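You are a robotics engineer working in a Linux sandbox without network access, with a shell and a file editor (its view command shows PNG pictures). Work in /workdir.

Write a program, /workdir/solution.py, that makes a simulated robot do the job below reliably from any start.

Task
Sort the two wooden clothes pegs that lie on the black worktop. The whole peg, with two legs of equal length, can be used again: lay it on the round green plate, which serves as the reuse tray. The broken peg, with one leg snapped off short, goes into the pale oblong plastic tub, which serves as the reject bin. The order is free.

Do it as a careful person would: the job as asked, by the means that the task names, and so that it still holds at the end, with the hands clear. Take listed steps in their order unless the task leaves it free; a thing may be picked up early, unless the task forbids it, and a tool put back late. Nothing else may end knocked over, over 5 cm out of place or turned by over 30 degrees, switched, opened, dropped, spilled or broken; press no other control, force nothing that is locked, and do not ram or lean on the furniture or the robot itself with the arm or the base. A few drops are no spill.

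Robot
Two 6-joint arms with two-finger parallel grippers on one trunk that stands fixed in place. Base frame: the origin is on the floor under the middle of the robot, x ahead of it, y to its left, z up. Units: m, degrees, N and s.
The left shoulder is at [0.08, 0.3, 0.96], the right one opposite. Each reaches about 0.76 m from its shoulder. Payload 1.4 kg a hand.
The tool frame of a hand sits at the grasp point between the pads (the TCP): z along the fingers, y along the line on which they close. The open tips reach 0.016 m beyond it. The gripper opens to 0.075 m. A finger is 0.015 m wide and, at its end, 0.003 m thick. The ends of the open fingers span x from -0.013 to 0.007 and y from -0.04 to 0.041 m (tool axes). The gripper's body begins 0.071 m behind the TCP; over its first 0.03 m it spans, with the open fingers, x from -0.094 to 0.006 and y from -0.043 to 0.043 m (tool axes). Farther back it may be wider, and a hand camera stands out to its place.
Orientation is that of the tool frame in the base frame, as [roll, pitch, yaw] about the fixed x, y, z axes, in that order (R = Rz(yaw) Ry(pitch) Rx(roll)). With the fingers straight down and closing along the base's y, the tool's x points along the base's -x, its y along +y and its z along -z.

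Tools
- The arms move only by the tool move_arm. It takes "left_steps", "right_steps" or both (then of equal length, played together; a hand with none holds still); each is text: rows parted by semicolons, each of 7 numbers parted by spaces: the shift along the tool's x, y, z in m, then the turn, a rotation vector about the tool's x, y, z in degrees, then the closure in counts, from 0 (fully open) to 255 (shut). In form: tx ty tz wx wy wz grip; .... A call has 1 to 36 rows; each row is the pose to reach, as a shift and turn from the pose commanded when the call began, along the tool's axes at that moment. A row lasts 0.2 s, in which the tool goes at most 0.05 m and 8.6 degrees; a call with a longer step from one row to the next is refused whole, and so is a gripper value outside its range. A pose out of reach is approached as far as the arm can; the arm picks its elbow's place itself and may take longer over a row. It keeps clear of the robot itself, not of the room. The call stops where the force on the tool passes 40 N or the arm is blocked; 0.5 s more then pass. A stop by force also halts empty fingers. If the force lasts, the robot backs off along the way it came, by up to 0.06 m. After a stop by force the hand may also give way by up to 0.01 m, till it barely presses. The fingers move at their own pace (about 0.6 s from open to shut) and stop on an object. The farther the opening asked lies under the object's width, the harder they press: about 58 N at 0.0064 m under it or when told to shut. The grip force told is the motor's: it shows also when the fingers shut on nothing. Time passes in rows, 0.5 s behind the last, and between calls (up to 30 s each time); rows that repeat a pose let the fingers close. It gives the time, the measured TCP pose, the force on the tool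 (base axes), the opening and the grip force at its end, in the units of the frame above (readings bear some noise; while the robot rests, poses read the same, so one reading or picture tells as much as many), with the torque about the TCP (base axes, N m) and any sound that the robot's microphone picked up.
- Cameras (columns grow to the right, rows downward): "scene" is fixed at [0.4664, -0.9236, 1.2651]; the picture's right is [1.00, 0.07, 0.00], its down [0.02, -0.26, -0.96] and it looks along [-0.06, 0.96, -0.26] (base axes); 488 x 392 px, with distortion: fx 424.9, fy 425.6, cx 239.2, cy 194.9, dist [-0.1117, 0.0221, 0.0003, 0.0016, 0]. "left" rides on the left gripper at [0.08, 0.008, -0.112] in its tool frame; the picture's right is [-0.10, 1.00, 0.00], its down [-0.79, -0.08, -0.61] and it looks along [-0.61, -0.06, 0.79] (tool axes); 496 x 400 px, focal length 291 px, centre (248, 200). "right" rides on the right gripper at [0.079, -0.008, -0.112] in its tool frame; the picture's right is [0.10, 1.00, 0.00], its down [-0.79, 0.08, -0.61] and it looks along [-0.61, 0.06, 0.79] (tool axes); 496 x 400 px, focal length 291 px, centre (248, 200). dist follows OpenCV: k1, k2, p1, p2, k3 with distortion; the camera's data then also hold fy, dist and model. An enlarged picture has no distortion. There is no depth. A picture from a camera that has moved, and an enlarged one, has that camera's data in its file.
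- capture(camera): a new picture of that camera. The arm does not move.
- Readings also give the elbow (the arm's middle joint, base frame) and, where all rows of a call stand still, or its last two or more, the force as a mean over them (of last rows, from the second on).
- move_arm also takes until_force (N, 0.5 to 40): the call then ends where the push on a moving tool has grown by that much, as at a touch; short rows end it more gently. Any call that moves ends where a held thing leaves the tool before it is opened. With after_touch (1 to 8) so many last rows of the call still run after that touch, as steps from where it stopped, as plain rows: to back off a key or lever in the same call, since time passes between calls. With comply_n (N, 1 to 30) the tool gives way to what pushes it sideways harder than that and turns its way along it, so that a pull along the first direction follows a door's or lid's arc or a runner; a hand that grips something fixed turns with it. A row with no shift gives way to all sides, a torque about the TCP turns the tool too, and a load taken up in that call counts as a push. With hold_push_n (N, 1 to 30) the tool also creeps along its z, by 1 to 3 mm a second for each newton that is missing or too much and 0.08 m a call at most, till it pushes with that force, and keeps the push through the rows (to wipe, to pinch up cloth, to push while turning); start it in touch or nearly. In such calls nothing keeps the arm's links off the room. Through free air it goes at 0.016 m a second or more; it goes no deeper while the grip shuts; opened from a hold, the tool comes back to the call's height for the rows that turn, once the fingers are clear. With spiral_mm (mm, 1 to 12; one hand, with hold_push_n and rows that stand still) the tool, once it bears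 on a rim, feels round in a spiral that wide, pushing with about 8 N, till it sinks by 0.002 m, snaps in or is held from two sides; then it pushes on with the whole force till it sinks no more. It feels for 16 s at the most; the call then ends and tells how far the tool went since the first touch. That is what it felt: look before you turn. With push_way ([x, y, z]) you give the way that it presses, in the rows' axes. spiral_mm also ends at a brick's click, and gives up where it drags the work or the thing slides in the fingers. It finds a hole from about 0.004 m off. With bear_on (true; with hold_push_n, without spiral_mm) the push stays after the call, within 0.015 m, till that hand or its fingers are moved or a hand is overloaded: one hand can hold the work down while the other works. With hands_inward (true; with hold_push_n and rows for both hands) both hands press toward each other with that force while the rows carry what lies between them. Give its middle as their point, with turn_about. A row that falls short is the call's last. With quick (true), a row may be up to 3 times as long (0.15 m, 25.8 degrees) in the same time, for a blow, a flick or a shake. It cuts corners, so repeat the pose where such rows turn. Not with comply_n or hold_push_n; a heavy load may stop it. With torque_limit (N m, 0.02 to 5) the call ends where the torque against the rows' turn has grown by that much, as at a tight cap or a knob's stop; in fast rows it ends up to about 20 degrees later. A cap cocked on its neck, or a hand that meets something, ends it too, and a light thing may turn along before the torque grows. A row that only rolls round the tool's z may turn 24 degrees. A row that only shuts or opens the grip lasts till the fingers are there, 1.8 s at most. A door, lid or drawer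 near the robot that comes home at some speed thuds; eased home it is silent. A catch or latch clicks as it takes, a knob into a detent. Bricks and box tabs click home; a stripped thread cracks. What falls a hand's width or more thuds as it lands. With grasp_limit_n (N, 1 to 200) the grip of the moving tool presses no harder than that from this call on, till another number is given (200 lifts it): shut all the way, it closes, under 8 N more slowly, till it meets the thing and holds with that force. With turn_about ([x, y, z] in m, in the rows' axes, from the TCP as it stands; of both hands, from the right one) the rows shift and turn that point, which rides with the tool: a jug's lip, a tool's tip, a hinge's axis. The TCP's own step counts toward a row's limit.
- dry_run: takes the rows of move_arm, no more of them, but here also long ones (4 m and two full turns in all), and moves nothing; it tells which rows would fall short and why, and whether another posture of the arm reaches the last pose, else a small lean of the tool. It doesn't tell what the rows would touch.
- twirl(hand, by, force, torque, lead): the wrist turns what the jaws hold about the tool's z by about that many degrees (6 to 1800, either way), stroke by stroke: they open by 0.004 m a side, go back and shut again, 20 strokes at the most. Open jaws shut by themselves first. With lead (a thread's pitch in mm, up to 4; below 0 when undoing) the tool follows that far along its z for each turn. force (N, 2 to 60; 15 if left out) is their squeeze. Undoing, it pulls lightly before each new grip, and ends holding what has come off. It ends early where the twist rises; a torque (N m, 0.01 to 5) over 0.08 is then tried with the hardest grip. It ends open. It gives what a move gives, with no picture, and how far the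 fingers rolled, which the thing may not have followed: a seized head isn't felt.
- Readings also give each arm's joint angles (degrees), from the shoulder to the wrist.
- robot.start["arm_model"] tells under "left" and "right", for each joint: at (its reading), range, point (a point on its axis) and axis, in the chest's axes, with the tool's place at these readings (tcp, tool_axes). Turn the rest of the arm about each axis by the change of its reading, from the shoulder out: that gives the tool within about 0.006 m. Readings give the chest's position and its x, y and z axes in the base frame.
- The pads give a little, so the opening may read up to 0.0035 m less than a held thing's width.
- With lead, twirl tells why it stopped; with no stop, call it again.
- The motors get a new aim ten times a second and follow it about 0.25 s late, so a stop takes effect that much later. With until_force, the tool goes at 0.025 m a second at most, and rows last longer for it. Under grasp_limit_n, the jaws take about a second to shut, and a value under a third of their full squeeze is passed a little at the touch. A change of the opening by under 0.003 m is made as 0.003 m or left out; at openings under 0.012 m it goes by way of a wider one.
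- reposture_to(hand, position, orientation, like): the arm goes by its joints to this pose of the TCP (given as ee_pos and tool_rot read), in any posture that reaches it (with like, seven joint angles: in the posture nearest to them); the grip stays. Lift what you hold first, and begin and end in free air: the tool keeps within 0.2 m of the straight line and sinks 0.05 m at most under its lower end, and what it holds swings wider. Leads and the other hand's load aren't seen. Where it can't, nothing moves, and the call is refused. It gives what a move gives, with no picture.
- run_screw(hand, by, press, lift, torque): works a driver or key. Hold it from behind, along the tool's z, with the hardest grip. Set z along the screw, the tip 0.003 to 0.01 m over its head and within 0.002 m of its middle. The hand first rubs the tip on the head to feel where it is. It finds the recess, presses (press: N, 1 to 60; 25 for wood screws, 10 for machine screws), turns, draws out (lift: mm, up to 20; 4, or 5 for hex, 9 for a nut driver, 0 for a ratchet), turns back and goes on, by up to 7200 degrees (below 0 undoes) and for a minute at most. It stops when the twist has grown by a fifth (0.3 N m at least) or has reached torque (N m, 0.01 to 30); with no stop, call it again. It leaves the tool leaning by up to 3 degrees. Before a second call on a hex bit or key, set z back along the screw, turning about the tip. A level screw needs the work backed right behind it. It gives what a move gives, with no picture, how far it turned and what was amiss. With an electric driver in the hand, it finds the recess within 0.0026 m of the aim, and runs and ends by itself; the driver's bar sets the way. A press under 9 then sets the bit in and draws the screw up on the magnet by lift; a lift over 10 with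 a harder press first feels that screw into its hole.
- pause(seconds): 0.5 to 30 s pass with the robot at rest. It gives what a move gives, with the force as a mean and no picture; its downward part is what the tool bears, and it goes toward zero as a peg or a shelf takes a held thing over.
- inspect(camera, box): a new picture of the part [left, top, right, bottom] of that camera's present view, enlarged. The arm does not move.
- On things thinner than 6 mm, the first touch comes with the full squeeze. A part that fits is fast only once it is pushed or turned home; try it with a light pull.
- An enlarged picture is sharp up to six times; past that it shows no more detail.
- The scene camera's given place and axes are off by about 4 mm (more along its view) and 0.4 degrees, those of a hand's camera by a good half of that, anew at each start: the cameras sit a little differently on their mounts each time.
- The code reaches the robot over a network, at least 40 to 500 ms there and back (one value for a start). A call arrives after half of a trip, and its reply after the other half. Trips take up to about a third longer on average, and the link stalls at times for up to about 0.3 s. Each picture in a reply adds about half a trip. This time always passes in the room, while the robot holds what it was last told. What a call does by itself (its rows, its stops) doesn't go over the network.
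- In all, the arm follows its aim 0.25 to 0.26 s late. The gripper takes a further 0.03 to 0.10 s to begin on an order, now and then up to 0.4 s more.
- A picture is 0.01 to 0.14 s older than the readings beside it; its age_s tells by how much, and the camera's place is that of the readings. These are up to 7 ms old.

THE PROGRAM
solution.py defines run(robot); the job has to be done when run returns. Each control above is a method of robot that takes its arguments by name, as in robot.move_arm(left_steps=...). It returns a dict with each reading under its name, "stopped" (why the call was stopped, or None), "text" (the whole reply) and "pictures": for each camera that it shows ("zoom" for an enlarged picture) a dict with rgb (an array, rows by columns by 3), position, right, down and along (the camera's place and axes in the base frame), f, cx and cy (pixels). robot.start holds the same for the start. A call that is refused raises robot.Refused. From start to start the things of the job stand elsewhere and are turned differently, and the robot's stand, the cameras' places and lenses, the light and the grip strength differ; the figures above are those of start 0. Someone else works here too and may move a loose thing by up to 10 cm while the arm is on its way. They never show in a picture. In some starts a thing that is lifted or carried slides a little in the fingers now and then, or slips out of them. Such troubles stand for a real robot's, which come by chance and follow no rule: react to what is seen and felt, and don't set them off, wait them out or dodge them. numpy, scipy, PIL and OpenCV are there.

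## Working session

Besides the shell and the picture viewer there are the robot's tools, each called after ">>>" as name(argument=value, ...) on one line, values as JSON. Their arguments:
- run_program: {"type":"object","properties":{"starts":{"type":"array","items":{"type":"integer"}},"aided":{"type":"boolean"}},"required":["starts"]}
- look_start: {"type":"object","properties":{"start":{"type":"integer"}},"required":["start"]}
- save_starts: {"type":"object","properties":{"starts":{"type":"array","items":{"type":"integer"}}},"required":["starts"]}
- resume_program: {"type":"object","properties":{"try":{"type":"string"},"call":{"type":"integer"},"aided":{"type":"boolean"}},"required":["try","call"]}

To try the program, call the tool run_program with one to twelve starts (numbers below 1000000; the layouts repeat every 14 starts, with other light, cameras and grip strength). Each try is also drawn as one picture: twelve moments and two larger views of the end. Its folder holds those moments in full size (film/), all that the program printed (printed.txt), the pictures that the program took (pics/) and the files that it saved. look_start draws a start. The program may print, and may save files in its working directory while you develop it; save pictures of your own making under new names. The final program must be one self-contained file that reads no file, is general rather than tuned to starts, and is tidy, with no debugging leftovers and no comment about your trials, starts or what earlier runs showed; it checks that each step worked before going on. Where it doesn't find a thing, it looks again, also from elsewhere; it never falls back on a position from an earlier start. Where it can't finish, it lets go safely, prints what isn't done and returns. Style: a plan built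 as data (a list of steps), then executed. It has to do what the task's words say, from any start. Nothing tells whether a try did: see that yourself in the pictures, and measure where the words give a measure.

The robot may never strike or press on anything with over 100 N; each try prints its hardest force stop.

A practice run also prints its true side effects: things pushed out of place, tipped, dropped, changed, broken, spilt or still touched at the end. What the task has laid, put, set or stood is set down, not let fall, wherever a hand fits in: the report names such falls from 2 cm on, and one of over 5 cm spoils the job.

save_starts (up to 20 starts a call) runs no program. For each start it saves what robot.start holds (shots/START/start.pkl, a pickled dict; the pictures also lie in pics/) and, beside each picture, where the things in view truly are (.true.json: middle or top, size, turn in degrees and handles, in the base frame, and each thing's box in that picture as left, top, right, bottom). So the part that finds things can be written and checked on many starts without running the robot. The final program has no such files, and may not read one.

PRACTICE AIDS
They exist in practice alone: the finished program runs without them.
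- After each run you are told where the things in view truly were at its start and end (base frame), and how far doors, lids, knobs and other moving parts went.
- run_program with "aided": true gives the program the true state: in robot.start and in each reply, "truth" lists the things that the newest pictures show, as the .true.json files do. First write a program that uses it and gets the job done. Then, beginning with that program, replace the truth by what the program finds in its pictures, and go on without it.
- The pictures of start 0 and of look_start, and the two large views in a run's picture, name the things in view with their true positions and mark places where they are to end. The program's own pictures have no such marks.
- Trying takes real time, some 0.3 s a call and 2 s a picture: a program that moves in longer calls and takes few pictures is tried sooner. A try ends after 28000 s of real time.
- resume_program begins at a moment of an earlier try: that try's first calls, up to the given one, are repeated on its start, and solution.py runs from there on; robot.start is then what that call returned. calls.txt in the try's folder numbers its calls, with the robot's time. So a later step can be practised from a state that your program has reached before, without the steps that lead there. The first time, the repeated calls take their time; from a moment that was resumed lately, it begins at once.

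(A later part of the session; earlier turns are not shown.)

```bash
cd /workdir && ls && ls dev parts runs && wc -l parts/*.py && cat parts/1_geometry.py
```

```text
dev
parts
pics
runs
shots
solution.py
start0
dev:
binned.py
build.sh
cands.pkl
cands.py
chan.py
clutter.pkl
clutter.py
cmd.py
cols.py
dbg.py
dump.py
ex1.py
ex2.py
ex3.py
explore_head.py
gt.py
gt2.pkl
gt2.py
gt3.py
gt4.py
ims.pkl
kin.py
mc.py
mc2.py
mc3.py
moves.py
offline.py
parts_v3
pick.py
plantest.py
plantest2.py
rect.py
replay.py
scenes0.png
scenes1.png
sheet.py
show.py
stage_drop.py
stats.py
tubV.pkl
tubshape.py
v.png
wrapper.py

parts:
1_geometry.py
2_vision.py
3_motion.py
4_job.py

runs:
002_start7
003_start0
003_start1
003_start7
004_start5
005_start5
006_start12
006_start7
006_start8
007_start0
008_start1
008_start2
008_start3
008_start4
008_start5
008_start6
009_start10
009_start11
009_start12
009_start13
009_start7
009_start8
009_start9
010_start11
011_start11
012_start11
012_start14
012_start15
012_start16
012_start17
012_start18
012_start19
012_start20
013_start11
013_start21
013_start22
013_start23
013_start24
013_start25
014_start26
014_start27
014_start28
014_start29
014_start30
014_start31
  184 parts/1_geometry.py
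  471 parts/2_vision.py
  288 parts/3_motion.py
  268 parts/4_job.py
 1211 total
"""Sort two clothes pegs: the whole one onto the green plate, the broken one into the tub.

The hand cameras find the things by fitting their outlines. The same fits correct the
arms' readings, so the estimates sharpen as a hand comes closer. Heights are felt: the
joints are soft, so a hand that has touched down stops following its command.
"""
from copy import copy
from dataclasses import dataclass

import cv2
import numpy as np
from scipy.linalg import block_diag
from scipy.ndimage import map_coordinates
from scipy.spatial.transform import Rotation

SIDES = {"left": 1, "right": -1}
UP = np.array([0.0, 0.0, 1.0])
WORKTOP = 0.91
WORK_AREA = np.array([[0.27, -0.72], [0.82, 0.68]])
FULL_OPENING = 0.075
FINGERTIP = np.array([-0.003, 0.0, 0.016])  # middle of the fingers' ends, tool frame


# ---------------------------------------------------------------- shapes

def turn(vector):
    return Rotation.from_rotvec(vector).as_matrix()


def wrap(angle, period):
    return (angle + period / 2) % period - period / 2


def placed(points, pose, rest=0.0):
    """Points of a thing that stands at pose (x, y, yaw), `rest` above the worktop."""
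    return points @ turn(pose[2] * UP).T + [pose[0], pose[1], WORKTOP + rest]


def spaced(corners, count):
    """Points along the line through the corners, `count` to each stretch."""
    corners = np.asarray(corners, float)
    return np.vstack([np.linspace(a, b, count) for a, b in zip(corners, corners[1:])])


@dataclass(frozen=True)
class Vessel:
    """An open dish with a rounded oblong rim, whose wall slopes in to a flat floor."""
    length: float
    width: float
    corner: float
    height: float
    inset: float
    floor: float

    def ring(self, inset, height):
        angles = ((np.arange(4)[:, None] + np.linspace(0, 1, 17)) * np.pi / 2).ravel()
        signs = np.repeat([[1, 1], [-1, 1], [-1, -1], [1, -1]], 17, axis=0)
        centres = signs * (np.array([self.length, self.width]) / 2 - self.corner)
        arcs = (self.corner - inset) * np.c_[np.cos(angles), np.sin(angles)]
        return np.c_[centres + arcs, np.full(len(angles), height)]

    def parts(self):
        return [np.vstack([self.ring(0, self.height), self.ring(self.inset, self.floor)])]

    def beyond_rim(self, pose, points):
        """How far points lie outside the rim, seen from above; below zero inside it."""
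        local = (points[..., :2] - pose[:2]) @ turn(pose[2] * UP)[:2, :2]
        past = np.abs(local) - np.array([self.length, self.width]) / 2 + self.corner
        return (np.linalg.norm(np.maximum(past, 0), axis=-1)
                + np.minimum(past.max(axis=-1), 0) - self.corner)

    def gap(self, pose, points):
        """Distance from points to the wall."""
        from_rim = np.stack([self.beyond_rim(pose, points),
                             points[..., 2] - WORKTOP - self.height], axis=-1)
        wall = np.array([-self.inset, self.floor - self.height])
        share = np.clip(from_rim @ wall / (wall @ wall), 0, 1)
        return np.linalg.norm(from_rim - share[..., None] * wall, axis=-1)


VESSELS = {"plate": Vessel(0.19, 0.19, 0.095, 0.021, 0.046, 0.005),
           "tub": Vessel(0.124, 0.099, 0.014, 0.06, 0.001, 0.005)}

PEG_LENGTH, PEG_WIDTH, PEG_HEIGHT = 0.072, 0.013, 0.009
PEGS = ("first peg", "second peg")


def slab(outline_mm, side=1):
    outline = np.array(outline_mm) * [0.001, 0.001 * side]
    return np.vstack([np.c_[outline, np.full(len(outline), z)] for z in (0, PEG_HEIGHT)])


FULL_LEG = [(-36, 0.4), (-36, 6), (36, 7), (36, 4.7), (5, 0.4)]
SNAPPED_LEG = [(-30, 0.5), (-30, 6.5), (12, 7), (10, 0.5)]
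PLAIN_PEG = [slab([(-36, -6), (-36, 6), (36, 6), (36, -6)])]
PEG_SHAPES = [("whole", [slab(FULL_LEG), slab(FULL_LEG, -1)]),
              ("broken", [slab(FULL_LEG), slab(SNAPPED_LEG, -1)]),
              ("broken", [slab(FULL_LEG, -1), slab(SNAPPED_LEG)])]
ON_EDGE_SHAPES = [("on edge", [part[:, [0, 2, 1]] + [0, -PEG_HEIGHT / 2, PEG_WIDTH / 2] for part in parts])
                  for _, parts in PEG_SHAPES]


def hand_parts(opening):
    """Points on each finger and on the gripper's body, in the tool frame."""
    front = [(0.003, 0.003, 0.016), (0.004, 0.007, -0.01), (0.007, 0.024, -0.066)]
    back = [(-0.011, 0.003, 0.016), (-0.045, 0.013, -0.033), (-0.094, 0.024, -0.066)]
    outer = np.vstack([spaced(front, 8), spaced(back, 8)])
    finger = np.vstack([outer, outer * [1, 0, 1]]) + [0, opening / 2, 0]
    rim = [(0.008, -0.055), (0.008, 0.055), (-0.094, 0.055), (-0.094, -0.055), (0.008, -0.055)]
    body = np.vstack([spaced([(x, y, z) for x, y in rim], 12) for z in (-0.068, -0.105)])
    return [finger, finger * [1, -1, 1], body]


CAMERA_BODY = np.vstack([spaced([(0, 0, -0.105), (0.06, 0, -0.105)], 8),
                         [(x, y, z) for x in (0.06, 0.08, 0.1) for y in (-0.025, 0, 0.025)
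                          for z in (-0.098, -0.135)]])


# ---------------------------------------------------------------- kinematics

class Chain:
    """An arm's kinematics, for many postures at once.

    `fault` holds what the readings miss: six joint offsets and a shift of the base.
    """

    def __init__(self, start, side):
        model = start["arm_model"][side]
        chest, chest_axes = np.array(start["chest position"]), np.array(start["chest axes"])
        self.real = np.linalg.norm(model["axis"], axis=1) > 0.5
        axes = np.array(model["axis"])[self.real] @ chest_axes
        self.axes = axes / np.linalg.norm(axes, axis=1, keepdims=True)
        self.points = np.array(model["point"])[self.real] @ chest_axes + chest
        self.at = np.radians(model["at"])[self.real]
        self.tcp = np.array(model["tcp"]) @ chest_axes + chest
        self.tool = Rotation.from_matrix((np.array(model["tool_axes"]) @ chest_axes).T).as_matrix()
        low, high = np.array(model["range"])[self.real].T
        self.low = np.radians(low + [3, 3, 40, 2.5, 8, 4])  # a straight elbow is unsteady
        self.high = np.radians(high - [3, 3, 8, 2.5, 8, 4])

    def forward(self, joints, fault=np.zeros(9), point=FINGERTIP):
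        """Place of a point of the tool, the tool's axes and the Jacobian."""
        angles = np.asarray(joints) - self.at + fault[:6]
        frame = np.broadcast_to(np.eye(3), angles.shape[:-1] + (3, 3))
        shift = np.zeros(angles.shape[:-1] + (3,)) + fault[6:]
        axes, pivots = [], []
        for index, (axis, pivot) in enumerate(zip(self.axes, self.points)):
            axes.append(frame @ axis)
            pivots.append(frame @ pivot + shift)
            frame = frame @ turn(angles[..., index, None] * axis)
            shift = pivots[-1] - frame @ pivot
        place = frame @ (self.tcp + self.tool @ point) + shift
        columns = [np.concatenate([np.cross(axis, place - pivot), axis], axis=-1)
                   for axis, pivot in zip(axes, pivots)]
        return place, frame @ self.tool, np.stack(columns, axis=-1)

    def inverse(self, places, frames, seeds, fault):
        """Postures that put the fingertips at places, turned as nearly as can be to frames."""
        joints = np.clip(np.broadcast_to(seeds, (len(frames), 6)), self.low, self.high)
        weight = np.array([1, 1, 1, 0.012, 0.012, 0.012])
        for step in range(40):
            place, frame, jacobian = self.forward(joints, fault)
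            twist = Rotation.from_matrix(frames @ frame.transpose(0, 2, 1)).as_rotvec()
            error = (np.c_[places - place, twist] * weight)[..., None]
            jacobian = jacobian * weight[:, None]
            free = np.ones_like(joints)
            for _ in range(2):
                used = jacobian * free[:, None, :]
                normal = used.transpose(0, 2, 1) @ used + (1e-3 if step < 5 else 3e-5) * np.eye(6)
                change = np.linalg.solve(normal, used.transpose(0, 2, 1) @ error)[..., 0]
                free *= ~((joints <= self.low) & (change < 0) | (joints >= self.high) & (change > 0))
            change /= np.maximum(np.abs(change).max(axis=1, keepdims=True) / 0.3, 1)
            joints = np.clip(joints + change, self.low, self.high)
            if np.abs(change).max() < 5e-4:
                break
        return joints


def attitude(heading, pitch):
    """Tool axes: the camera faces along `heading`, the fingers lean that way by `pitch`."""
    heading, pitch = np.asarray(heading, float)[..., None], np.asarray(pitch, float)[..., None]
    return turn(heading * UP) @ turn(pitch * [0, -1, 0]) @ np.diag([-1.0, 1.0, -1.0])
```

```bash
cd /workdir && cat parts/2_vision.py
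```

```text
# ---------------------------------------------------------------- vision

# Mixes of red, green and blue in which each kind of thing stands out from its surroundings.
CHANNELS = {"plate": (-0.2, 1.2, 0.0), "tub": (0.0, 0.0, 1.0), "peg": (1.0, 0.3, -0.3)}


class View:
    """A picture with its camera's best known place.

    A `twist` (shift, then turn about `pivot`) is what that place may still be off by.
    """

    def __init__(self, picture, pivot, shift=np.zeros(3), frame=np.eye(3)):
        self.origin = frame @ picture["position"] + shift
        self.axes = frame @ np.c_[picture["right"], picture["down"], picture["along"]]
        self.focal = picture["f"]
        self.centre = np.array([picture["cx"], picture["cy"]]) - 0.5
        self.pivot = pivot
        self.rgb = cv2.GaussianBlur(picture["rgb"].astype(np.float32), (0, 0), 0.7)
        self.light = self.rgb.mean(axis=2)
        self.dark = np.percentile(self.light, 25)  # about the worktop's shade
        self.clear = np.zeros(self.light.shape, np.uint8)
        self.clear[2:-2, 2:-2] = 1
        self.channels = {kind: np.sqrt(np.maximum(self.rgb @ np.float32(mix), 0) + 10)
                         for kind, mix in CHANNELS.items()}
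        # Against the pale tub, wood stands out by being yellower, or by bleaching sooner in glare.
        self.channels["binned peg"] = (self.rgb @ np.float32([-3, 21, -18]) / (self.light + 10)
                                       + 0.07 * np.maximum(self.rgb[..., 1] - 232, 0))

    def camera(self, twist):
        frame = turn(twist[3:])
        return self.pivot + frame @ (self.origin - self.pivot) + twist[:3], frame @ self.axes

    def project(self, points, twist=np.zeros(6)):
        origin, axes = self.camera(twist)
        local = (points - origin) @ axes
        return local[..., :2] / np.maximum(local[..., 2:], 0.02) * self.focal + self.centre

    def depth(self, points):
        return (points - self.origin) @ self.axes[:, 2]

    def hit(self, pixels, height, twist):
        """Where the rays through pixels come down to a height."""
        origin, axes = self.camera(twist)
        rays = np.c_[(pixels - self.centre) / self.focal, np.ones(len(pixels))] @ axes.T
        return origin + rays * ((height - origin[2]) / np.minimum(rays[:, 2:], -1e-3))

    def silhouette(self, parts, twist=np.zeros(6)):
        mask = np.zeros(self.clear.shape, np.uint8)
        for part in parts:
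            hull = cv2.convexHull(np.int32(self.project(part, twist) * 16))
            cv2.fillConvexPoly(mask, hull, 1, shift=4)
        return mask

    def hide(self, parts):
        """Leave out the pixels that the robot's own hand covers."""
        self.clear[cv2.dilate(self.silhouette(parts), np.ones((15, 15), np.uint8)) > 0] = 0

    def shows(self, pixels):
        return sample(self.clear, pixels, order=0) > 0

    def through(self, rim, twist):
        """The part of the view that lies within a rim."""
        part = copy(self)
        part.clear = self.clear & cv2.erode(self.silhouette([rim], twist), np.ones((9, 9), np.uint8))
        return part

    def dimmed(self, solids, twist):
        """The view with a pale thing dimmed, so that a peg stands out in front of it too."""
        pale = cv2.dilate(self.silhouette(solids, twist), np.ones((5, 5), np.uint8)) > 0
        bright, yellow = self.channels["peg"], self.channels["binned peg"]
        wood = np.clip(yellow - np.median(yellow[pale]) - 0.8, 0, 1)
        shade = np.sqrt(self.dark + 10)
        other = copy(self)
        other.channels = {**self.channels, "peg": np.where(pale, shade + wood * (bright - shade), bright)}
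        return other

    def is_telling(self, place):
        """Whether a place on the worktop is near enough and seen steeply enough to be judged."""
        distance = np.linalg.norm(place[:2] - self.origin[:2])
        return distance < min(0.58, max(0.27, 2.6 * (self.origin[2] - WORKTOP)))


def sample(image, pixels, order=1):
    return map_coordinates(image, [pixels[..., 1], pixels[..., 0]], order=order)


@dataclass
class Fit:
    """A shape laid over a picture. `state` is the camera's twist, then x, y and yaw."""
    parts: list
    state: np.ndarray
    rest: float = 0.0
    rows: np.ndarray = None  # weighted equations: rows @ state = values
    values: np.ndarray = None
    visible: float = 0.0  # share of the outline that is in view
    agreeing: float = 0.0  # share of that which lies on an edge of the picture
    strain: float = 0.0  # how unlikely the camera's twist is
    match: float = 0.0  # correlation of silhouette and picture
    broken: float = 0.0  # for a peg: evidence that one leg is short

    @property
    def pose(self):
        return self.state[6:]

    def quality(self):
        return self.match + self.agreeing / 4

    def solids(self):
        return [placed(part, self.pose, self.rest) for part in self.parts]


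def outline(view, fit):
    """Points on the silhouette's edge, and its outward normals in the picture."""
    rims = []
    for solid in fit.solids():
        pixels = view.project(solid, fit.state[:6])
        order = cv2.convexHull(np.float32(pixels), returnPoints=False).ravel()
        sides = np.roll(pixels[order], -1, axis=0) - pixels[order]
        lengths = np.linalg.norm(sides, axis=1) + 1e-9
        rims.append((solid[order], pixels[order], sides[:, ::-1] * [1, -1] / lengths[:, None], lengths))
    points, normals = [], []
    for corners, _, outward, lengths in rims:
        ends = np.cumsum(lengths)
        along = (np.arange(90) + 0.5) * ends[-1] / 90
        side = np.searchsorted(ends, along)
        share = ((ends[side] - along) / lengths[side])[:, None]
        share = share / view.depth(corners[side])[:, None] / (
            share / view.depth(corners[side])[:, None]
            + (1 - share) / view.depth(np.roll(corners, -1, axis=0)[side])[:, None])
        spots = share * corners[side] + (1 - share) * np.roll(corners, -1, axis=0)[side]
        beyond = view.project(spots, fit.state[:6]) + 2.5 * outward[side]
        free = np.ones(len(spots), bool)
        for _, pixels, facing, _ in rims:
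            free &= (beyond @ facing.T - np.sum(pixels * facing, axis=1)).max(axis=1) > 0
        points.append(spots[free])
        normals.append(outward[side][free])
    return np.vstack(points), np.vstack(normals)


def refine(view, fit, image, prior, reaches):
    """Move the shape and the camera till the outline lies on bright-to-dark edges of image."""
    mean, stiffness = prior
    state = fit.state.copy()
    for reach in reaches:
        fit = Fit(fit.parts, state, fit.rest)
        if view.depth(np.vstack(fit.solids())).min() < 0.03:
            return fit
        points, normals = outline(view, fit)
        pixels = view.project(points, state[:6])
        steps = np.linspace(-reach, reach, int(min(10 * reach, 2 * reach + 40)) + 1)
        lines = pixels[:, None] + steps[:, None] * normals[:, None]
        drop = sample(image, lines - 0.8 * normals[:, None]) - sample(image, lines + 0.8 * normals[:, None])
        drop *= view.shows(lines + 2 * normals[:, None]) & view.shows(lines - 2 * normals[:, None])
        best = np.argmax(drop * (1 - 0.4 * (steps / reach) ** 2), axis=1)
        misses = steps[best]
        visible = view.shows(pixels + 2 * normals) & view.shows(pixels - 2 * normals)
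        found = visible & (drop[np.arange(len(best)), best] > 0.35)
        if found.sum() < 15:
            return fit

        origin, axes = view.camera(state[:6])
        local = (points - origin) @ axes
        pull = np.c_[normals, -np.sum(normals * local[:, :2], axis=1) / local[:, 2]]
        pull = view.focal / local[:, 2:] * pull @ axes.T
        rows = np.c_[-pull, -np.cross(points - view.pivot - state[:3], pull), pull[:, :2],
                     np.cross(points - np.r_[state[6:8], 0], pull)[:, 2]]
        noise = max(0.7, 0.0005 * view.focal / local[:, 2].mean())
        change = np.zeros(9)
        for _ in range(4):
            left = misses - rows @ change
            weights = found / (1 + (left / max(noise, reach / 3)) ** 2) * 15 / len(points) / noise ** 2
            normal = (rows.T * weights) @ rows + block_diag(stiffness, np.diag([400, 400, 20]))
            change = np.linalg.solve(normal, (rows.T * weights) @ misses
                                     + np.r_[stiffness @ (mean - state[:6]), 0, 0, 0])
        values = np.sqrt(weights) * (misses + rows @ state)
        state = state + change
        agreeing = found & (np.abs(misses - rows @ change) < 1.6 * noise)
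        fit = Fit(fit.parts, state, fit.rest, np.sqrt(weights)[:, None] * rows, values, visible.mean(),
                  agreeing.sum() / visible.sum(), (state[:6] - mean) @ stiffness @ (state[:6] - mean))
    return fit


def inside_and_around(view, fit):
    inside = view.silhouette(fit.solids(), fit.state[:6])
    hull = view.silhouette([np.vstack(fit.solids())], fit.state[:6])
    size = 2 * int(2 + 0.06 * np.sqrt(hull.sum())) + 1
    around = cv2.dilate(hull, np.ones((size, size), np.uint8))
    return (inside & view.clear) > 0, (around & view.clear & ~inside) > 0


def measure_match(view, fit, kind):
    inside, around = inside_and_around(view, fit)
    if inside.sum() > 20 and around.sum() > 20:
        both = inside | around
        shades = view.channels[kind][both]
        shades = np.minimum(shades, np.percentile(view.channels[kind][inside], 30))
        fit.match = np.nan_to_num(np.corrcoef(inside[both], shades + 1e-6 * inside[both])[0, 1])
    return fit


def has_colour(view, fit, kind):
    inside, around = inside_and_around(view, fit)
    if inside.sum() < 20 or around.sum() < 20:
        return False
    red, green, blue = view.rgb[inside].T + 1
    if kind == "plate":
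        return np.mean((green > 1.12 * red) & (green > 1.08 * blue)) > 0.4
    if kind == "tub":
        top, low = view.rgb[inside].max(axis=1), view.rgb[inside].min(axis=1)
        return np.mean((low > 0.7 * top) & (low > 55)) > 0.55
    wooden = (red > 0.95 * green) & (green > 0.7 * red) & (green > 1.05 * blue)
    if kind == "binned peg":
        return np.mean(wooden & (green - blue > 0.6 * (red - green))) > 0.4
    return np.mean(wooden | (green > 235)) > 0.6 and np.percentile(red, 75) > min(3.2 * view.dark, 200)


def patches(view, kind, parts, twist):
    """Patches of the kind's colour and about its size, each with its pose on the worktop."""
    red, green, blue = view.rgb.transpose(2, 0, 1)
    if kind == "plate":
        masks = [(green - np.maximum(red, blue) > share * green) & (green > 55) for share in (0.08, 0.16)]
    elif kind == "tub":
        pale = view.rgb.min(axis=2) > 0.68 * view.rgb.max(axis=2)
        masks = [pale & (view.light > level) for level in (65, 85, 110, 140, 170)]
    elif kind == "binned peg":
        usual = np.median(view.channels[kind][view.clear > 0]) if view.clear.any() else 0
        masks = [view.channels[kind] > usual + step for step in (0.7, 1.2, 1.7, 2.4)]
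    else:
        warm = (red > 0.95 * green) & (green > 0.66 * red) & (green > 70)
        masks = [warm & (green > share * blue) for share in (1.1, 1.25)]
        masks += [warm & (view.light > level) for level in (110, 190)]
    height = WORKTOP + parts[0][:, 2].max() * (1 if kind == "plate" else 0.5)
    seen = []
    for mask in masks:
        mask = np.uint8(mask) & view.clear
        if kind in VESSELS:
            mask = cv2.morphologyEx(mask, cv2.MORPH_OPEN, np.ones((3, 3), np.uint8))
        for contour in cv2.findContours(mask, cv2.RETR_EXTERNAL if kind in VESSELS else cv2.RETR_LIST,
                                        cv2.CHAIN_APPROX_NONE)[0]:
            hull = cv2.convexHull(contour)
            moments = cv2.moments(hull)
            area = moments["m00"]
            if area < 40:
                continue
            middle = np.array([[moments["m10"], moments["m01"]]]) / area
            place = view.hit(middle, height, twist)[0, :2]
            if np.any(place < WORK_AREA[0] - 0.06) or np.any(place > WORK_AREA[1] + 0.12):
                continue
            if any(np.linalg.norm(middle - other) < 0.06 * np.sqrt(area) + 1 and abs(area / size - 1) < 0.25
                   for other, size in seen):
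                continue
            ground = view.hit(contour[:, 0], height, twist)[:, :2]
            long_way = np.linalg.eigh(np.cov(ground.T))[1][:, 1]
            pose = np.r_[place, np.arctan2(long_way[1], long_way[0])]
            expected = cv2.contourArea(cv2.convexHull(np.float32(view.project(placed(parts[0], pose), twist))))
            if 0.3 < area / expected < 2.0:
                seen.append((middle, area))
                patch = cv2.fillConvexPoly(np.zeros(mask.shape, np.float32), hull, 8.0)
                yield pose, cv2.GaussianBlur(patch, (0, 0), 1.0), np.sqrt(expected)


def has_moved(name, before, now, limit):
    turned = name != "plate" and abs(wrap(now[2] - before[2], np.pi)) > np.radians(12)
    return turned or np.linalg.norm(now[:2] - before[:2]) > limit


def find_vessel(view, kind, prior, expected):
    """The best fit of the plate or the tub in a view, or None."""
    parts, image = VESSELS[kind].parts(), view.channels[kind]
    starts = []
    if expected is not None:
        starts.append(refine(view, Fit(parts, np.r_[prior[0], expected]), image, prior, (14, 9)))
        starts.append(Fit(parts, np.r_[prior[0], expected]))
    for pose, patch, size in patches(view, kind, parts, prior[0]):
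        for yaw in np.arange(0, np.pi, np.pi / 4) if kind == "tub" else [0.0]:
            fit = Fit(parts, np.r_[prior[0], pose[:2], yaw])
            fit = refine(view, fit, patch, prior, size * np.array([0.4, 0.25, 0.15, 0.08]))
            if fit.agreeing > 0.15:
                starts.append(fit)
    fits = [refine(view, fit, image, prior, (6, 4, 3, 3)) for fit in starts]
    fits = [measure_match(view, fit, kind) for fit in fits
            if fit.visible > 0.15 and fit.agreeing > 0.5 and fit.strain < 30]

    def unmoved(fit):
        return expected is not None and not has_moved(kind, expected, fit.pose, 0.012)

    def convincing(fit):
        if unmoved(fit):
            return fit.match > 0.4
        near = expected is None or np.linalg.norm(fit.pose[:2] - expected[:2]) < 0.15
        return near and fit.visible > 0.35 and fit.agreeing > 0.7 and fit.match > 0.7

    fits = [fit for fit in fits if view.is_telling(fit.pose) and convincing(fit) and has_colour(view, fit, kind)]
    return max(fits, key=lambda fit: fit.agreeing * fit.visible ** 0.3 + 0.08 * unmoved(fit), default=None)


def tell_peg(view, kind, rough, prior):
    """Lay the whole and the broken shape over a peg, each way round, and keep the best.
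    If neither fits well, the peg may have fallen onto its edge."""
    best = {}
    for name, parts in PEG_SHAPES + ON_EDGE_SHAPES:
        if name == "on edge" and max(best["whole"].agreeing, best["broken"].agreeing) > 0.85:
            break
        for flip in (0, np.pi):
            fit = Fit(parts, rough.state + np.r_[np.zeros(8), flip], rough.rest)
            fit = measure_match(view, refine(view, fit, view.channels[kind], prior, (4, 3, 2.5)), kind)
            if name not in best or fit.match > best[name].match:
                best[name] = fit
    fit = max(best["whole"], best["broken"], key=lambda fit: fit.match)
    if "on edge" in best and best["on edge"].quality() > fit.quality() + 0.04:
        return best["on edge"]
    sharpness = view.focal / view.depth(np.vstack(fit.solids())).mean() / 1000
    fit.broken = (best["broken"].match - best["whole"].match) * sharpness ** 2
    return fit


def find_pegs(view, kind, prior, rest_at, expected):
    """Fits of the pegs in a view. `rest_at` tells how high a peg lies at a pose."""
    starts = [refine(view, Fit(PLAIN_PEG, np.r_[prior[0], pose], rest_at(pose)), view.channels[kind], prior, (9, 6))
              for pose in expected]
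    for pose, patch, size in patches(view, kind, PLAIN_PEG, prior[0]):
        fit = Fit(PLAIN_PEG, np.r_[prior[0], pose], rest_at(pose))
        starts.append(refine(view, fit, patch, prior, size * np.array([0.6, 0.3, 0.15])))

    least_visible, least_agreeing = (0.6, 0.45) if kind == "peg" else (0.2, 0.72)

    def plausible(fit):
        return (fit.visible > least_visible and fit.strain < 30
                and view.is_telling(fit.pose) and has_colour(view, fit, kind))

    fits = [tell_peg(view, kind, fit, prior) for fit in starts if fit.agreeing > 0.25 and plausible(fit)]
    return [fit for fit in fits if fit.agreeing > least_agreeing and fit.quality() > 0.82 and plausible(fit)]


# ---------------------------------------------------------------- what is known

class World:
    """A Kalman filter over the arms' faults and the poses of the things."""

    JOINT_FAULT = np.radians([0.8, 1.2, 1.0, 2.6, 1.7, 3.5])
    WOBBLE = np.r_[np.full(3, 0.0018), np.radians(np.full(3, 0.4))]  # anew in each picture
    UNKNOWN = np.array([0.3, 0.3, 3.0])

    def __init__(self, chains):
        sizes = {**dict.fromkeys(SIDES, 9), "wobble": 6, **dict.fromkeys([*VESSELS, *PEGS], 3)}
        ends = np.cumsum(list(sizes.values()))
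        self.slot = {name: slice(end - size, end) for (name, size), end in zip(sizes.items(), ends)}
        self.mean = np.zeros(ends[-1])
        self.spread = np.zeros((ends[-1], ends[-1]))
        self.known = set()
        self.broken = dict.fromkeys(PEGS, 0.0)  # evidence, summed over all views
        for side, chain in chains.items():
            # The fingertips are off by only millimetres, whatever the joints' offsets.
            cause = np.diag(np.r_[self.JOINT_FAULT, np.full(3, 0.007)])
            cause[6:, :6] = -chain.forward(chain.at)[2][:3] * self.JOINT_FAULT
            self.spread[self.slot[side], self.slot[side]] = cause @ cause.T

    def __getitem__(self, name):
        return self.mean[self.slot[name]].copy()

    def reset(self, name, mean, deviation):
        slot = self.slot[name]
        self.mean[slot] = mean
        self.spread[slot, :] = self.spread[:, slot] = 0
        self.spread[slot, slot] = np.diag(np.square(deviation))

    def forget(self, name):
        self.known.discard(name)
        if name in PEGS:
            self.broken[name] = 0.0

    def holder(self, pose):
        """The vessel that a peg at this pose lies in, or None."""
        return next((name for name, vessel in VESSELS.items()
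                     if name in self.known and vessel.beyond_rim(self[name], pose) < 0), None)

    def rest_at(self, pose):
        """Height over the worktop of what a peg at this pose lies on."""
        name = self.holder(pose)
        if name is None:
            return 0.0
        vessel = VESSELS[name]
        return np.interp(vessel.beyond_rim(self[name], pose), [-vessel.inset, 0], [vessel.floor, 0.02])

    def peg(self, sort):
        """The name of the whole or of the broken peg."""
        return (max if sort == "broken" else min)(PEGS, key=self.broken.get)

    def observe(self, view, side, jacobian, held=None):
        """Take in a view from a hand's camera; returns the fits of the things in it."""
        self.reset("wobble", 0, self.WOBBLE)
        to_twist = np.zeros((6, len(self.mean)))
        to_twist[:, self.slot[side]] = np.c_[jacobian, np.eye(6, 3)]
        to_twist[:, self.slot["wobble"]] = np.eye(6)
        zero = to_twist @ self.mean

        def prior():
            return to_twist @ self.mean - zero, np.linalg.inv(to_twist @ self.spread @ to_twist.T)

        seen = {}
        for name in VESSELS:
            fit = find_vessel(view, name, prior(), self[name] if name in self.known else None)
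            if fit:
                seen[name] = fit
                self.absorb(name, fit, to_twist, zero)
        free = [name for name in PEGS if name != held]
        poses = [self[name] for name in free if name in self.known]
        tub = seen.get("tub")
        outside = view.dimmed(tub.solids(), tub.state[:6]) if tub else view
        fits = [fit for fit in find_pegs(outside, "peg", prior(), self.rest_at, poses) if self.holder(fit.pose) != "tub"]
        if tub and np.linalg.norm(view.origin[:2] - tub.pose[:2]) < 0.2:
            rim = placed(VESSELS["tub"].ring(0, VESSELS["tub"].height), tub.pose)
            binned = find_pegs(view.through(rim, tub.state[:6]), "binned peg", prior(), self.rest_at, poses)
            fits += [fit for fit in binned if self.holder(fit.pose) == "tub"]
        for name, fit in self.assign(fits, free).items():
            seen[name] = fit
            self.broken[name] += 0 if self.holder(fit.pose) else fit.broken  # vessels mirror the legs
            self.absorb(name, fit, to_twist, zero)
        return seen

    def assign(self, fits, names):
        """Which of the named pegs each fit shows. Away from where a peg was, only a clear fit counts."""
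        def cost(name, fit):
            distance = np.linalg.norm(self[name][:2] - fit.pose[:2]) if name in self.known else 0.2
            clear = fit.quality() > (0.98 if self.holder(fit.pose) else 1.05)
            if distance > 0.2 or distance > 0.03 and not clear:
                return np.inf
            return 3 * max(distance - 0.02, 0) - fit.quality()

        chosen = {}
        for name, fit in sorted(((name, fit) for name in names for fit in fits), key=lambda pair: cost(*pair)):
            if name not in chosen and np.isfinite(cost(name, fit)) and all(
                    np.linalg.norm(fit.pose[:2] - other.pose[:2]) > 0.035 for other in chosen.values()):
                chosen[name] = fit
        return chosen

    def absorb(self, name, fit, to_twist, zero):
        """Add a fit. A thing that is not where it was has been moved, and is placed afresh."""
        slot = self.slot[name]
        to_state = np.vstack([to_twist, np.eye(len(self.mean))[slot]])
        basis, rows = np.linalg.qr(fit.rows)
        values = basis.T @ fit.values + rows[:, :6] @ zero
        rows = rows @ to_state
        self.mean[slot][2] = fit.pose[2] + wrap(self[name][2] - fit.pose[2], np.pi) * (name != "plate")
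        self.spread[slot, slot] += np.diag([0.001, 0.001, 0.01]) ** 2
        for afresh in (name not in self.known, True):
            if afresh:
                self.reset(name, fit.pose, self.UNKNOWN)
            surprise = values - rows @ self.mean
            expected = rows @ self.spread @ rows.T + np.eye(len(rows))
            if afresh or surprise @ np.linalg.solve(expected, surprise) < fit.strain + 20:
                break
        gain = np.linalg.solve(expected, rows @ self.spread).T
        self.mean += gain @ surprise
        self.spread -= gain @ rows @ self.spread
        self.spread = (self.spread + self.spread.T) / 2
        self.known.add(name)


def hand_view(picture, chain, joints, fault, opening, load=None):
    """A hand camera's view, corrected for the arm's fault, and the arm's Jacobian there."""
    read_tip, read_frame, _ = chain.forward(joints)
    tip, frame, jacobian = chain.forward(joints, fault)
    correction = frame @ read_frame.T
    view = View(picture, tip, tip - correction @ read_tip, correction)
    parts = hand_parts(opening) + ([] if load is None else [load])
    view.hide([(part - FINGERTIP) @ frame.T + tip for part in parts])
    return view, jacobian
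```

```bash
cd /workdir && cat parts/3_motion.py
```

```text
# ---------------------------------------------------------------- motion

GRASP_OPENINGS = (0.04, 0.028)
RELEASE_OPENING = 0.027
GRIP_FORCE = 35
BACK_ROW = 0.605  # beyond this x, tall things may stand on the worktop
HELD_OPENING = (0.005, 0.02)
# Where a peg may be let go: how far short of the vessel's middle, and how high over its floor.
SPOTS = {"plate": [(0, 0), (0.02, 0)], "tub": [(0, 0), (0.008, 0), (0, 0.012), (0, 0.026)]}
LEEWAY = {"plate": 0.02, "tub": 0.01}  # how far a vessel may lie from where the hand is going


class Setback(Exception):
    """A step did not work out."""


@dataclass
class Approach:
    """A way down onto a surface: the posture above it and the posture that touches it."""
    above: np.ndarray
    down: np.ndarray
    opening: float
    cost: float
    touches: bool = True  # False where the hand does not fit in all the way

    def is_like(self, other):
        return np.abs(self.above - other.above).max() < 0.25


def squared_excess(value, scale):
    return (np.maximum(value, 0) / scale) ** 2


class Arm:
    """One arm. Places are those of the fingertips, corrected by what the cameras have shown."""

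    def __init__(self, robot, side, chain, world):
        self.robot, self.side, self.chain, self.world = robot, side, chain, world
        self.note(robot.start)
        self.aim = self.joints  # the posture that is commanded
        self.grip = self.opening  # the opening that is commanded
        self.held = None  # name of the peg in the fingers
        self.load = None  # points on that peg, in the tool frame

    def note(self, reply):
        self.joints = np.radians(reply[f"{self.side}_joint angles"])[self.chain.real]
        self.opening = reply[f"{self.side}_opening"]

    def pose(self, postures=None):
        return self.chain.forward(self.joints if postures is None else postures, self.world[self.side])[:2]

    def solve(self, places, frames, seeds):
        return self.chain.inverse(places, frames, seeds, self.world[self.side])

    def bearing(self, place):
        """The heading from the shoulder to a place."""
        return np.arctan2(*(place[:2] - self.chain.points[0, :2])[::-1])

    def posture(self, place, heading, pitch):
        return self.solve(place, attitude([heading], [pitch]), self.chain.at)[0]

    def points(self, postures, tool_points):
        tips, frames = self.pose(postures)
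        return (tool_points - FINGERTIP) @ frames.transpose(0, 2, 1) + tips[:, None]

    def clearance(self, postures, opening, load=None, ignore=()):
        """The least gap from the hand to a vessel's wall, or from its body to the worktop."""
        *fingers, body = hand_parts(opening)
        bulk = self.points(postures, np.vstack([body, CAMERA_BODY]))
        slim = self.points(postures, np.vstack(fingers + ([] if load is None else [load])))
        gaps = [bulk[..., 2].min(axis=1) - WORKTOP]
        for name, vessel in VESSELS.items():
            if name in self.world.known:
                gaps.append(vessel.gap(self.world[name], bulk).min(axis=1))
                if name not in ignore:
                    gaps.append(vessel.gap(self.world[name], slim).min(axis=1))
        return np.min(gaps, axis=0)

    def look(self):
        picture = self.robot.capture(camera=self.side)["pictures"][self.side]
        view, jacobian = hand_view(picture, self.chain, self.joints, self.world[self.side],
                                   self.opening, self.load)
        return self.world.observe(view, self.side, jacobian, self.held)

    def sees(self, name):
        """Whether a thing is in view, if need be after the arm has had time to settle."""
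        if name in self.look():
            return True
        self.note(self.robot.pause(seconds=1.0))
        return name in self.look()

    # ---- running paths

    def send(self, postures, **options):
        start, start_frame, _ = self.chain.forward(self.aim, point=np.zeros(3))
        places, frames, _ = self.chain.forward(postures, point=np.zeros(3))
        steps = np.c_[(places - start) @ start_frame,
                      Rotation.from_matrix(start_frame.T @ frames).as_rotvec(degrees=True)]
        counts = int(np.clip(round(255 * (1 - self.grip / FULL_OPENING)), 0, 255))
        rows = "; ".join(" ".join(f"{value:.5f}" for value in step) + f" {counts}" for step in steps)
        reply = self.robot.move_arm(**{f"{self.side}_steps": rows}, **options)
        self.note(reply)
        trouble = reply["stopped"] or ("out of reach" in reply["text"] and "a pose was out of reach")
        self.aim = self.joints if trouble else postures[-1]
        if self.held:
            peg = self.points(self.joints[None], self.load)[0, :, :2]
            along = peg[-1] - peg[3]
            self.world.reset(self.held, np.r_[peg.mean(axis=0), np.arctan2(along[1], along[0])], World.UNKNOWN)
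            if self.opening < HELD_OPENING[0] or "left the" in str(trouble):
                self.held = self.load = None
                raise Setback("the peg slipped out of the fingers")
        if trouble:
            raise Setback(f"the {self.side} arm stopped: {trouble}")

    def follow(self, path, pace=1.0):
        """Run through postures, easing in and out."""
        path = np.vstack([self.aim, path])
        places, frames, _ = self.chain.forward(path, point=np.zeros(3))
        turns = Rotation.from_matrix(frames[1:] @ frames[:-1].transpose(0, 2, 1)).magnitude()
        bends = np.degrees(np.abs(np.diff(path, axis=0)))
        # A nearly straight elbow trails far behind its reading, unless it is moved slowly.
        elbow_step = np.interp(np.degrees(path[1:, 2]), [45, 100], [3, 8])
        rows = np.max([np.linalg.norm(np.diff(places, axis=0), axis=1) / 0.04, np.degrees(turns) / 7,
                       bends.max(axis=1) / 9, bends[:, 2] / elbow_step], axis=0) / pace
        clock = np.r_[0, np.cumsum(rows + 1e-9)]
        share = np.linspace(0, 1, int(1.5 * clock[-1]) + 3)[1:]
        times = clock[-1] * np.r_[share ** 2 * (3 - 2 * share), 1]
        postures = np.column_stack([np.interp(times, clock, joint) for joint in path.T])
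        for chunk in np.array_split(postures, (len(postures) + 35) // 36):
            self.send(chunk)

    def set_grip(self, opening, **options):
        self.grip = opening
        self.send(np.tile(self.aim, (3, 1)), **options)

    def route(self, goal, corners, progress):
        """Postures that take the fingertips through corners while the hand turns toward goal."""
        seeds = self.aim + spaced(np.c_[progress], 8) * (goal - self.aim)
        return self.solve(spaced(corners, 8), self.pose(seeds)[1], seeds)

    def slide(self, goal, shift=np.zeros(3), pace=0.5):
        """Go straight to the fingertips' place in the goal posture, plus shift."""
        self.follow(self.route(goal, [self.pose(self.aim)[0], self.pose(goal)[0] + shift], [0, 1]), pace)

    def travel(self, goal):
        """Go to a posture by the lowest way that clears the plate and the tub."""
        (start, end), _ = self.pose(np.array([self.aim, goal]))
        opening = max(self.grip, self.opening)
        wanted = min(0.024, self.clearance(np.array([self.aim, goal]), opening, self.load).min() - 0.002)
        tried = []
        for rise, ramp in [(0, 0.45), (0, 0.2), (0, 0), (0.025, 0.2), (0.025, 0), (0.05, 0), (0.08, 0)]:
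            progress = np.array([0, ramp, 1 - ramp, 1])
            corners = start + progress[:, None] * (end - start)
            corners[1:3, 2] = max(start[2], end[2]) + rise
            path = self.route(goal, corners, progress)
            tried.append((self.clearance(path, opening, self.load).min(), path))
            if tried[-1][0] >= wanted:
                break
        self.follow(max(tried, key=lambda option: option[0])[1], 0.6 if self.held else 1.0)

    def lower(self, approach, height, watched=None):
        """Come down to `height` over the touching posture in short moves, making up for the
        arm's lag and seeing that the watched thing stays. Returns the shift that makes up for it."""
        first, start = self.aim, self.pose(self.aim)[0]
        end = self.pose(approach.down)[0] + height * UP
        planned = watched and self.world[watched]
        shift = np.zeros(3)
        for share in np.linspace(0, 1, int(np.linalg.norm(end - start) / 0.025) + 2)[1:]:
            posture, place = first + share * (approach.down - first), start + share * (end - start)
            before = self.pose()[0][2]
            self.slide(posture, place + shift - self.pose(posture)[0])
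            lag = place - self.pose()[0]
            if lag[2] < -0.016 and before - self.pose()[0][2] < 0.008:
                raise Setback("something is in the way under the hand")
            shift[:2] = np.clip(shift[:2] + 0.7 * lag[:2], -0.01, 0.01)
            if watched:
                self.watch(watched, planned)
        return shift

    def watch(self, name, planned):
        if not self.sees(name) or has_moved(name, planned, self.world[name], LEEWAY.get(name, 0.007)):
            raise Setback(f"the {name if name in VESSELS else 'peg'} is no longer where the hand is going")

    def touch(self, approach, shift):
        """Sink in small steps till the hand stops following. Returns how high it has stopped."""
        surface = self.pose(approach.down)[0][2]
        height, stalls = self.pose()[0][2] - surface, 0
        for depth in np.arange(0.006, 0.04, 0.005):
            self.slide(approach.down, shift - depth * UP, pace=0.25)
            before, height = height, self.pose()[0][2] - surface
            stalls = stalls + 1 if before - height < 0.0015 else 0
            if stalls > (height > 0.007):  # so high up, it may be friction alone
                self.slide(approach.down, shift - (depth - 0.004 * stalls) * UP)
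                return height
            if height < -0.015:
                break
        raise Setback("no surface was felt")

    # ---- choosing postures

    def plan_grasp(self, peg, vessel):
        """The best way onto a peg, or None. The hand leans as it will have to at the vessel,
        so that the peg is level when it is laid down."""
        pose, goal = self.world[peg], np.r_[self.world[vessel][:2], WORKTOP + 0.005]
        holder = self.world.holder(pose)
        place = np.r_[pose[:2], WORKTOP + self.world.rest_at(pose)]
        at_vessel = self.pose(self.posture(goal, self.bearing(goal), np.radians(10)))[1]
        lean = min(np.arccos(-at_vessel[2, 2]) + np.radians(3), np.radians(32))

        flip, skew, pitch = (grid.ravel() for grid in np.meshgrid(
            [0, np.pi], np.radians([0, 10, -10, 22, -22, 35, -35]), np.radians([-8, 0, 8, 15, 22, 30, 38, 45])))
        down = self.solve(place, attitude(pose[2] + flip + skew, pitch),
                          self.posture(place, self.bearing(place), lean))
        tips, frames = self.pose(down)
        rise = 0.085 * UP if holder == "tub" else 0.02 * UP - 0.03 * frames[:, :, 2]
        above = self.solve(place + rise, frames, down)
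        closing = frames[:, :, 1]
        roll = np.abs(np.arcsin(closing[:, 2]))
        skew = np.abs(wrap(np.arctan2(closing[:, 1], closing[:, 0]) - pose[2] + np.pi / 2, np.pi))
        pitch = np.arctan2(-frames[:, 2, 0], -frames[:, 2, 2])
        swing = np.abs(wrap(np.arctan2(-closing[:, 0], closing[:, 1]) - self.bearing(place), 2 * np.pi))
        overhang = self.points(down, hand_parts(0)[2])[..., 0].max(axis=1) - max(BACK_ROW, pose[0] + 0.02)
        cost = ((np.degrees(roll) / 4) ** 2 + (np.degrees(skew) / 12) ** 2
                + (np.degrees(pitch - lean) / 14) ** 2 + (np.degrees(swing) / 70) ** 2
                + squared_excess(overhang, 0.01) + self.effort(above, down, place + rise, place))
        cost[(roll > np.radians(22)) | (skew > np.radians(45))] = np.inf
        options = []
        for extra, opening in enumerate(GRASP_OPENINGS):
            gap = np.min([self.clearance(above + share * (down - above), opening, ignore=[holder] * (holder == "plate"))
                          for share in (0, 0.5, 1)], axis=0)
            tight = squared_excess(PEG_WIDTH + 0.025 * np.tan(skew) + 0.014 - opening, 0.003)
            total = np.where(gap > 0.003, cost + 2 * extra + tight + squared_excess(0.018 - gap, 0.004), np.inf)
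            best = np.argmin(total)
            options.append(Approach(above[best], down[best], opening, total[best]))
        best = min(options, key=lambda option: option.cost)
        return best if np.isfinite(best.cost) else None

    def plan_laying(self, name, load):
        """The best way to lay a peg, held as `load`, in the middle of a vessel, or None."""
        vessel = VESSELS[name]
        middle = np.r_[self.world[name][:2], WORKTOP + vessel.floor]
        bearing = self.bearing(middle)
        swing, pitch, spot = (grid.ravel() for grid in np.meshgrid(
            np.radians(np.arange(-70, 71, 10)), np.radians(np.arange(0, 49, 8)), range(len(SPOTS[name]))))
        short, high = np.array(SPOTS[name])[spot].T
        centres = middle - short[:, None] * [np.cos(bearing), np.sin(bearing), 0]
        frames = attitude(bearing + swing, pitch)
        down = self.posture(middle, bearing, np.radians(20))
        lowest = np.vstack([load, FINGERTIP + [0.004, 0, 0]]) - FINGERTIP
        for _ in range(2):
            places = centres - frames @ (load.mean(axis=0) - FINGERTIP)
            places[:, 2] = middle[2] + high - (frames[:, 2] @ lowest.T).min(axis=1)
            down = self.solve(places, frames, down)
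            frames = self.pose(down)[1]
        raised = places + (1.2 * vessel.height + 0.013 - high[:, None]) * UP
        above = self.solve(raised, frames, down)
        fall = self.points(down, load)[..., 2].mean(axis=1) - middle[2] - PEG_HEIGHT / 2
        gap = np.min([self.clearance(above + share * (down - above), RELEASE_OPENING, load, [name] * (name == "plate"))
                      for share in (0, 0.35, 0.7, 1)], axis=0)
        cost = ((fall / 0.004) ** 2 + squared_excess(0.02 - gap, 0.004) + (np.degrees(swing) / 40) ** 2
                + (np.degrees(np.arcsin(frames[:, 2, 1])) / 10) ** 2 + 1.5 * (short > 0)
                + self.effort(above, down, raised, places))
        cost[(gap < 0.004) | (fall > 0.042)] = np.inf
        best = np.argmin(cost)
        if np.isfinite(cost[best]):
            return Approach(above[best], down[best], RELEASE_OPENING, cost[best], high[best] == 0)
        return None

    def effort(self, above, down, above_places, down_places):
        """The cost of turning the joints to get there, and the hand on the way down;
        infinite if out of reach."""
        (high, high_frames), (low, low_frames) = self.pose(above), self.pose(down)
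        miss = np.maximum(np.linalg.norm(high - above_places, axis=1), np.linalg.norm(low - down_places, axis=1))
        turned = Rotation.from_matrix(high_frames @ low_frames.transpose(0, 2, 1)).magnitude()
        detour = np.abs(above - self.aim).max(axis=1)
        return np.where(miss < 0.004, (np.degrees(turned) / 12) ** 2 + 1.5 * np.minimum(detour, 1), np.inf)

    def peg_in_fingers(self, posture, pose=None):
        """Points on a peg that is taken in this posture, in the tool frame."""
        tip, frame = self.pose(posture)
        along = np.cross(frame[:, 1], UP)
        along /= np.linalg.norm(along)
        offset = 0.0 if pose is None else np.clip((pose[:2] - tip[:2]) @ along[:2], -0.02, 0.02)
        return np.array([FINGERTIP + (along * (offset + length) + UP * height) @ frame + [0, width, 0]
                         for length in np.linspace(-0.5, 0.5, 9) * PEG_LENGTH
                         for width in (-PEG_WIDTH / 2, PEG_WIDTH / 2) for height in (0, PEG_HEIGHT)])
```

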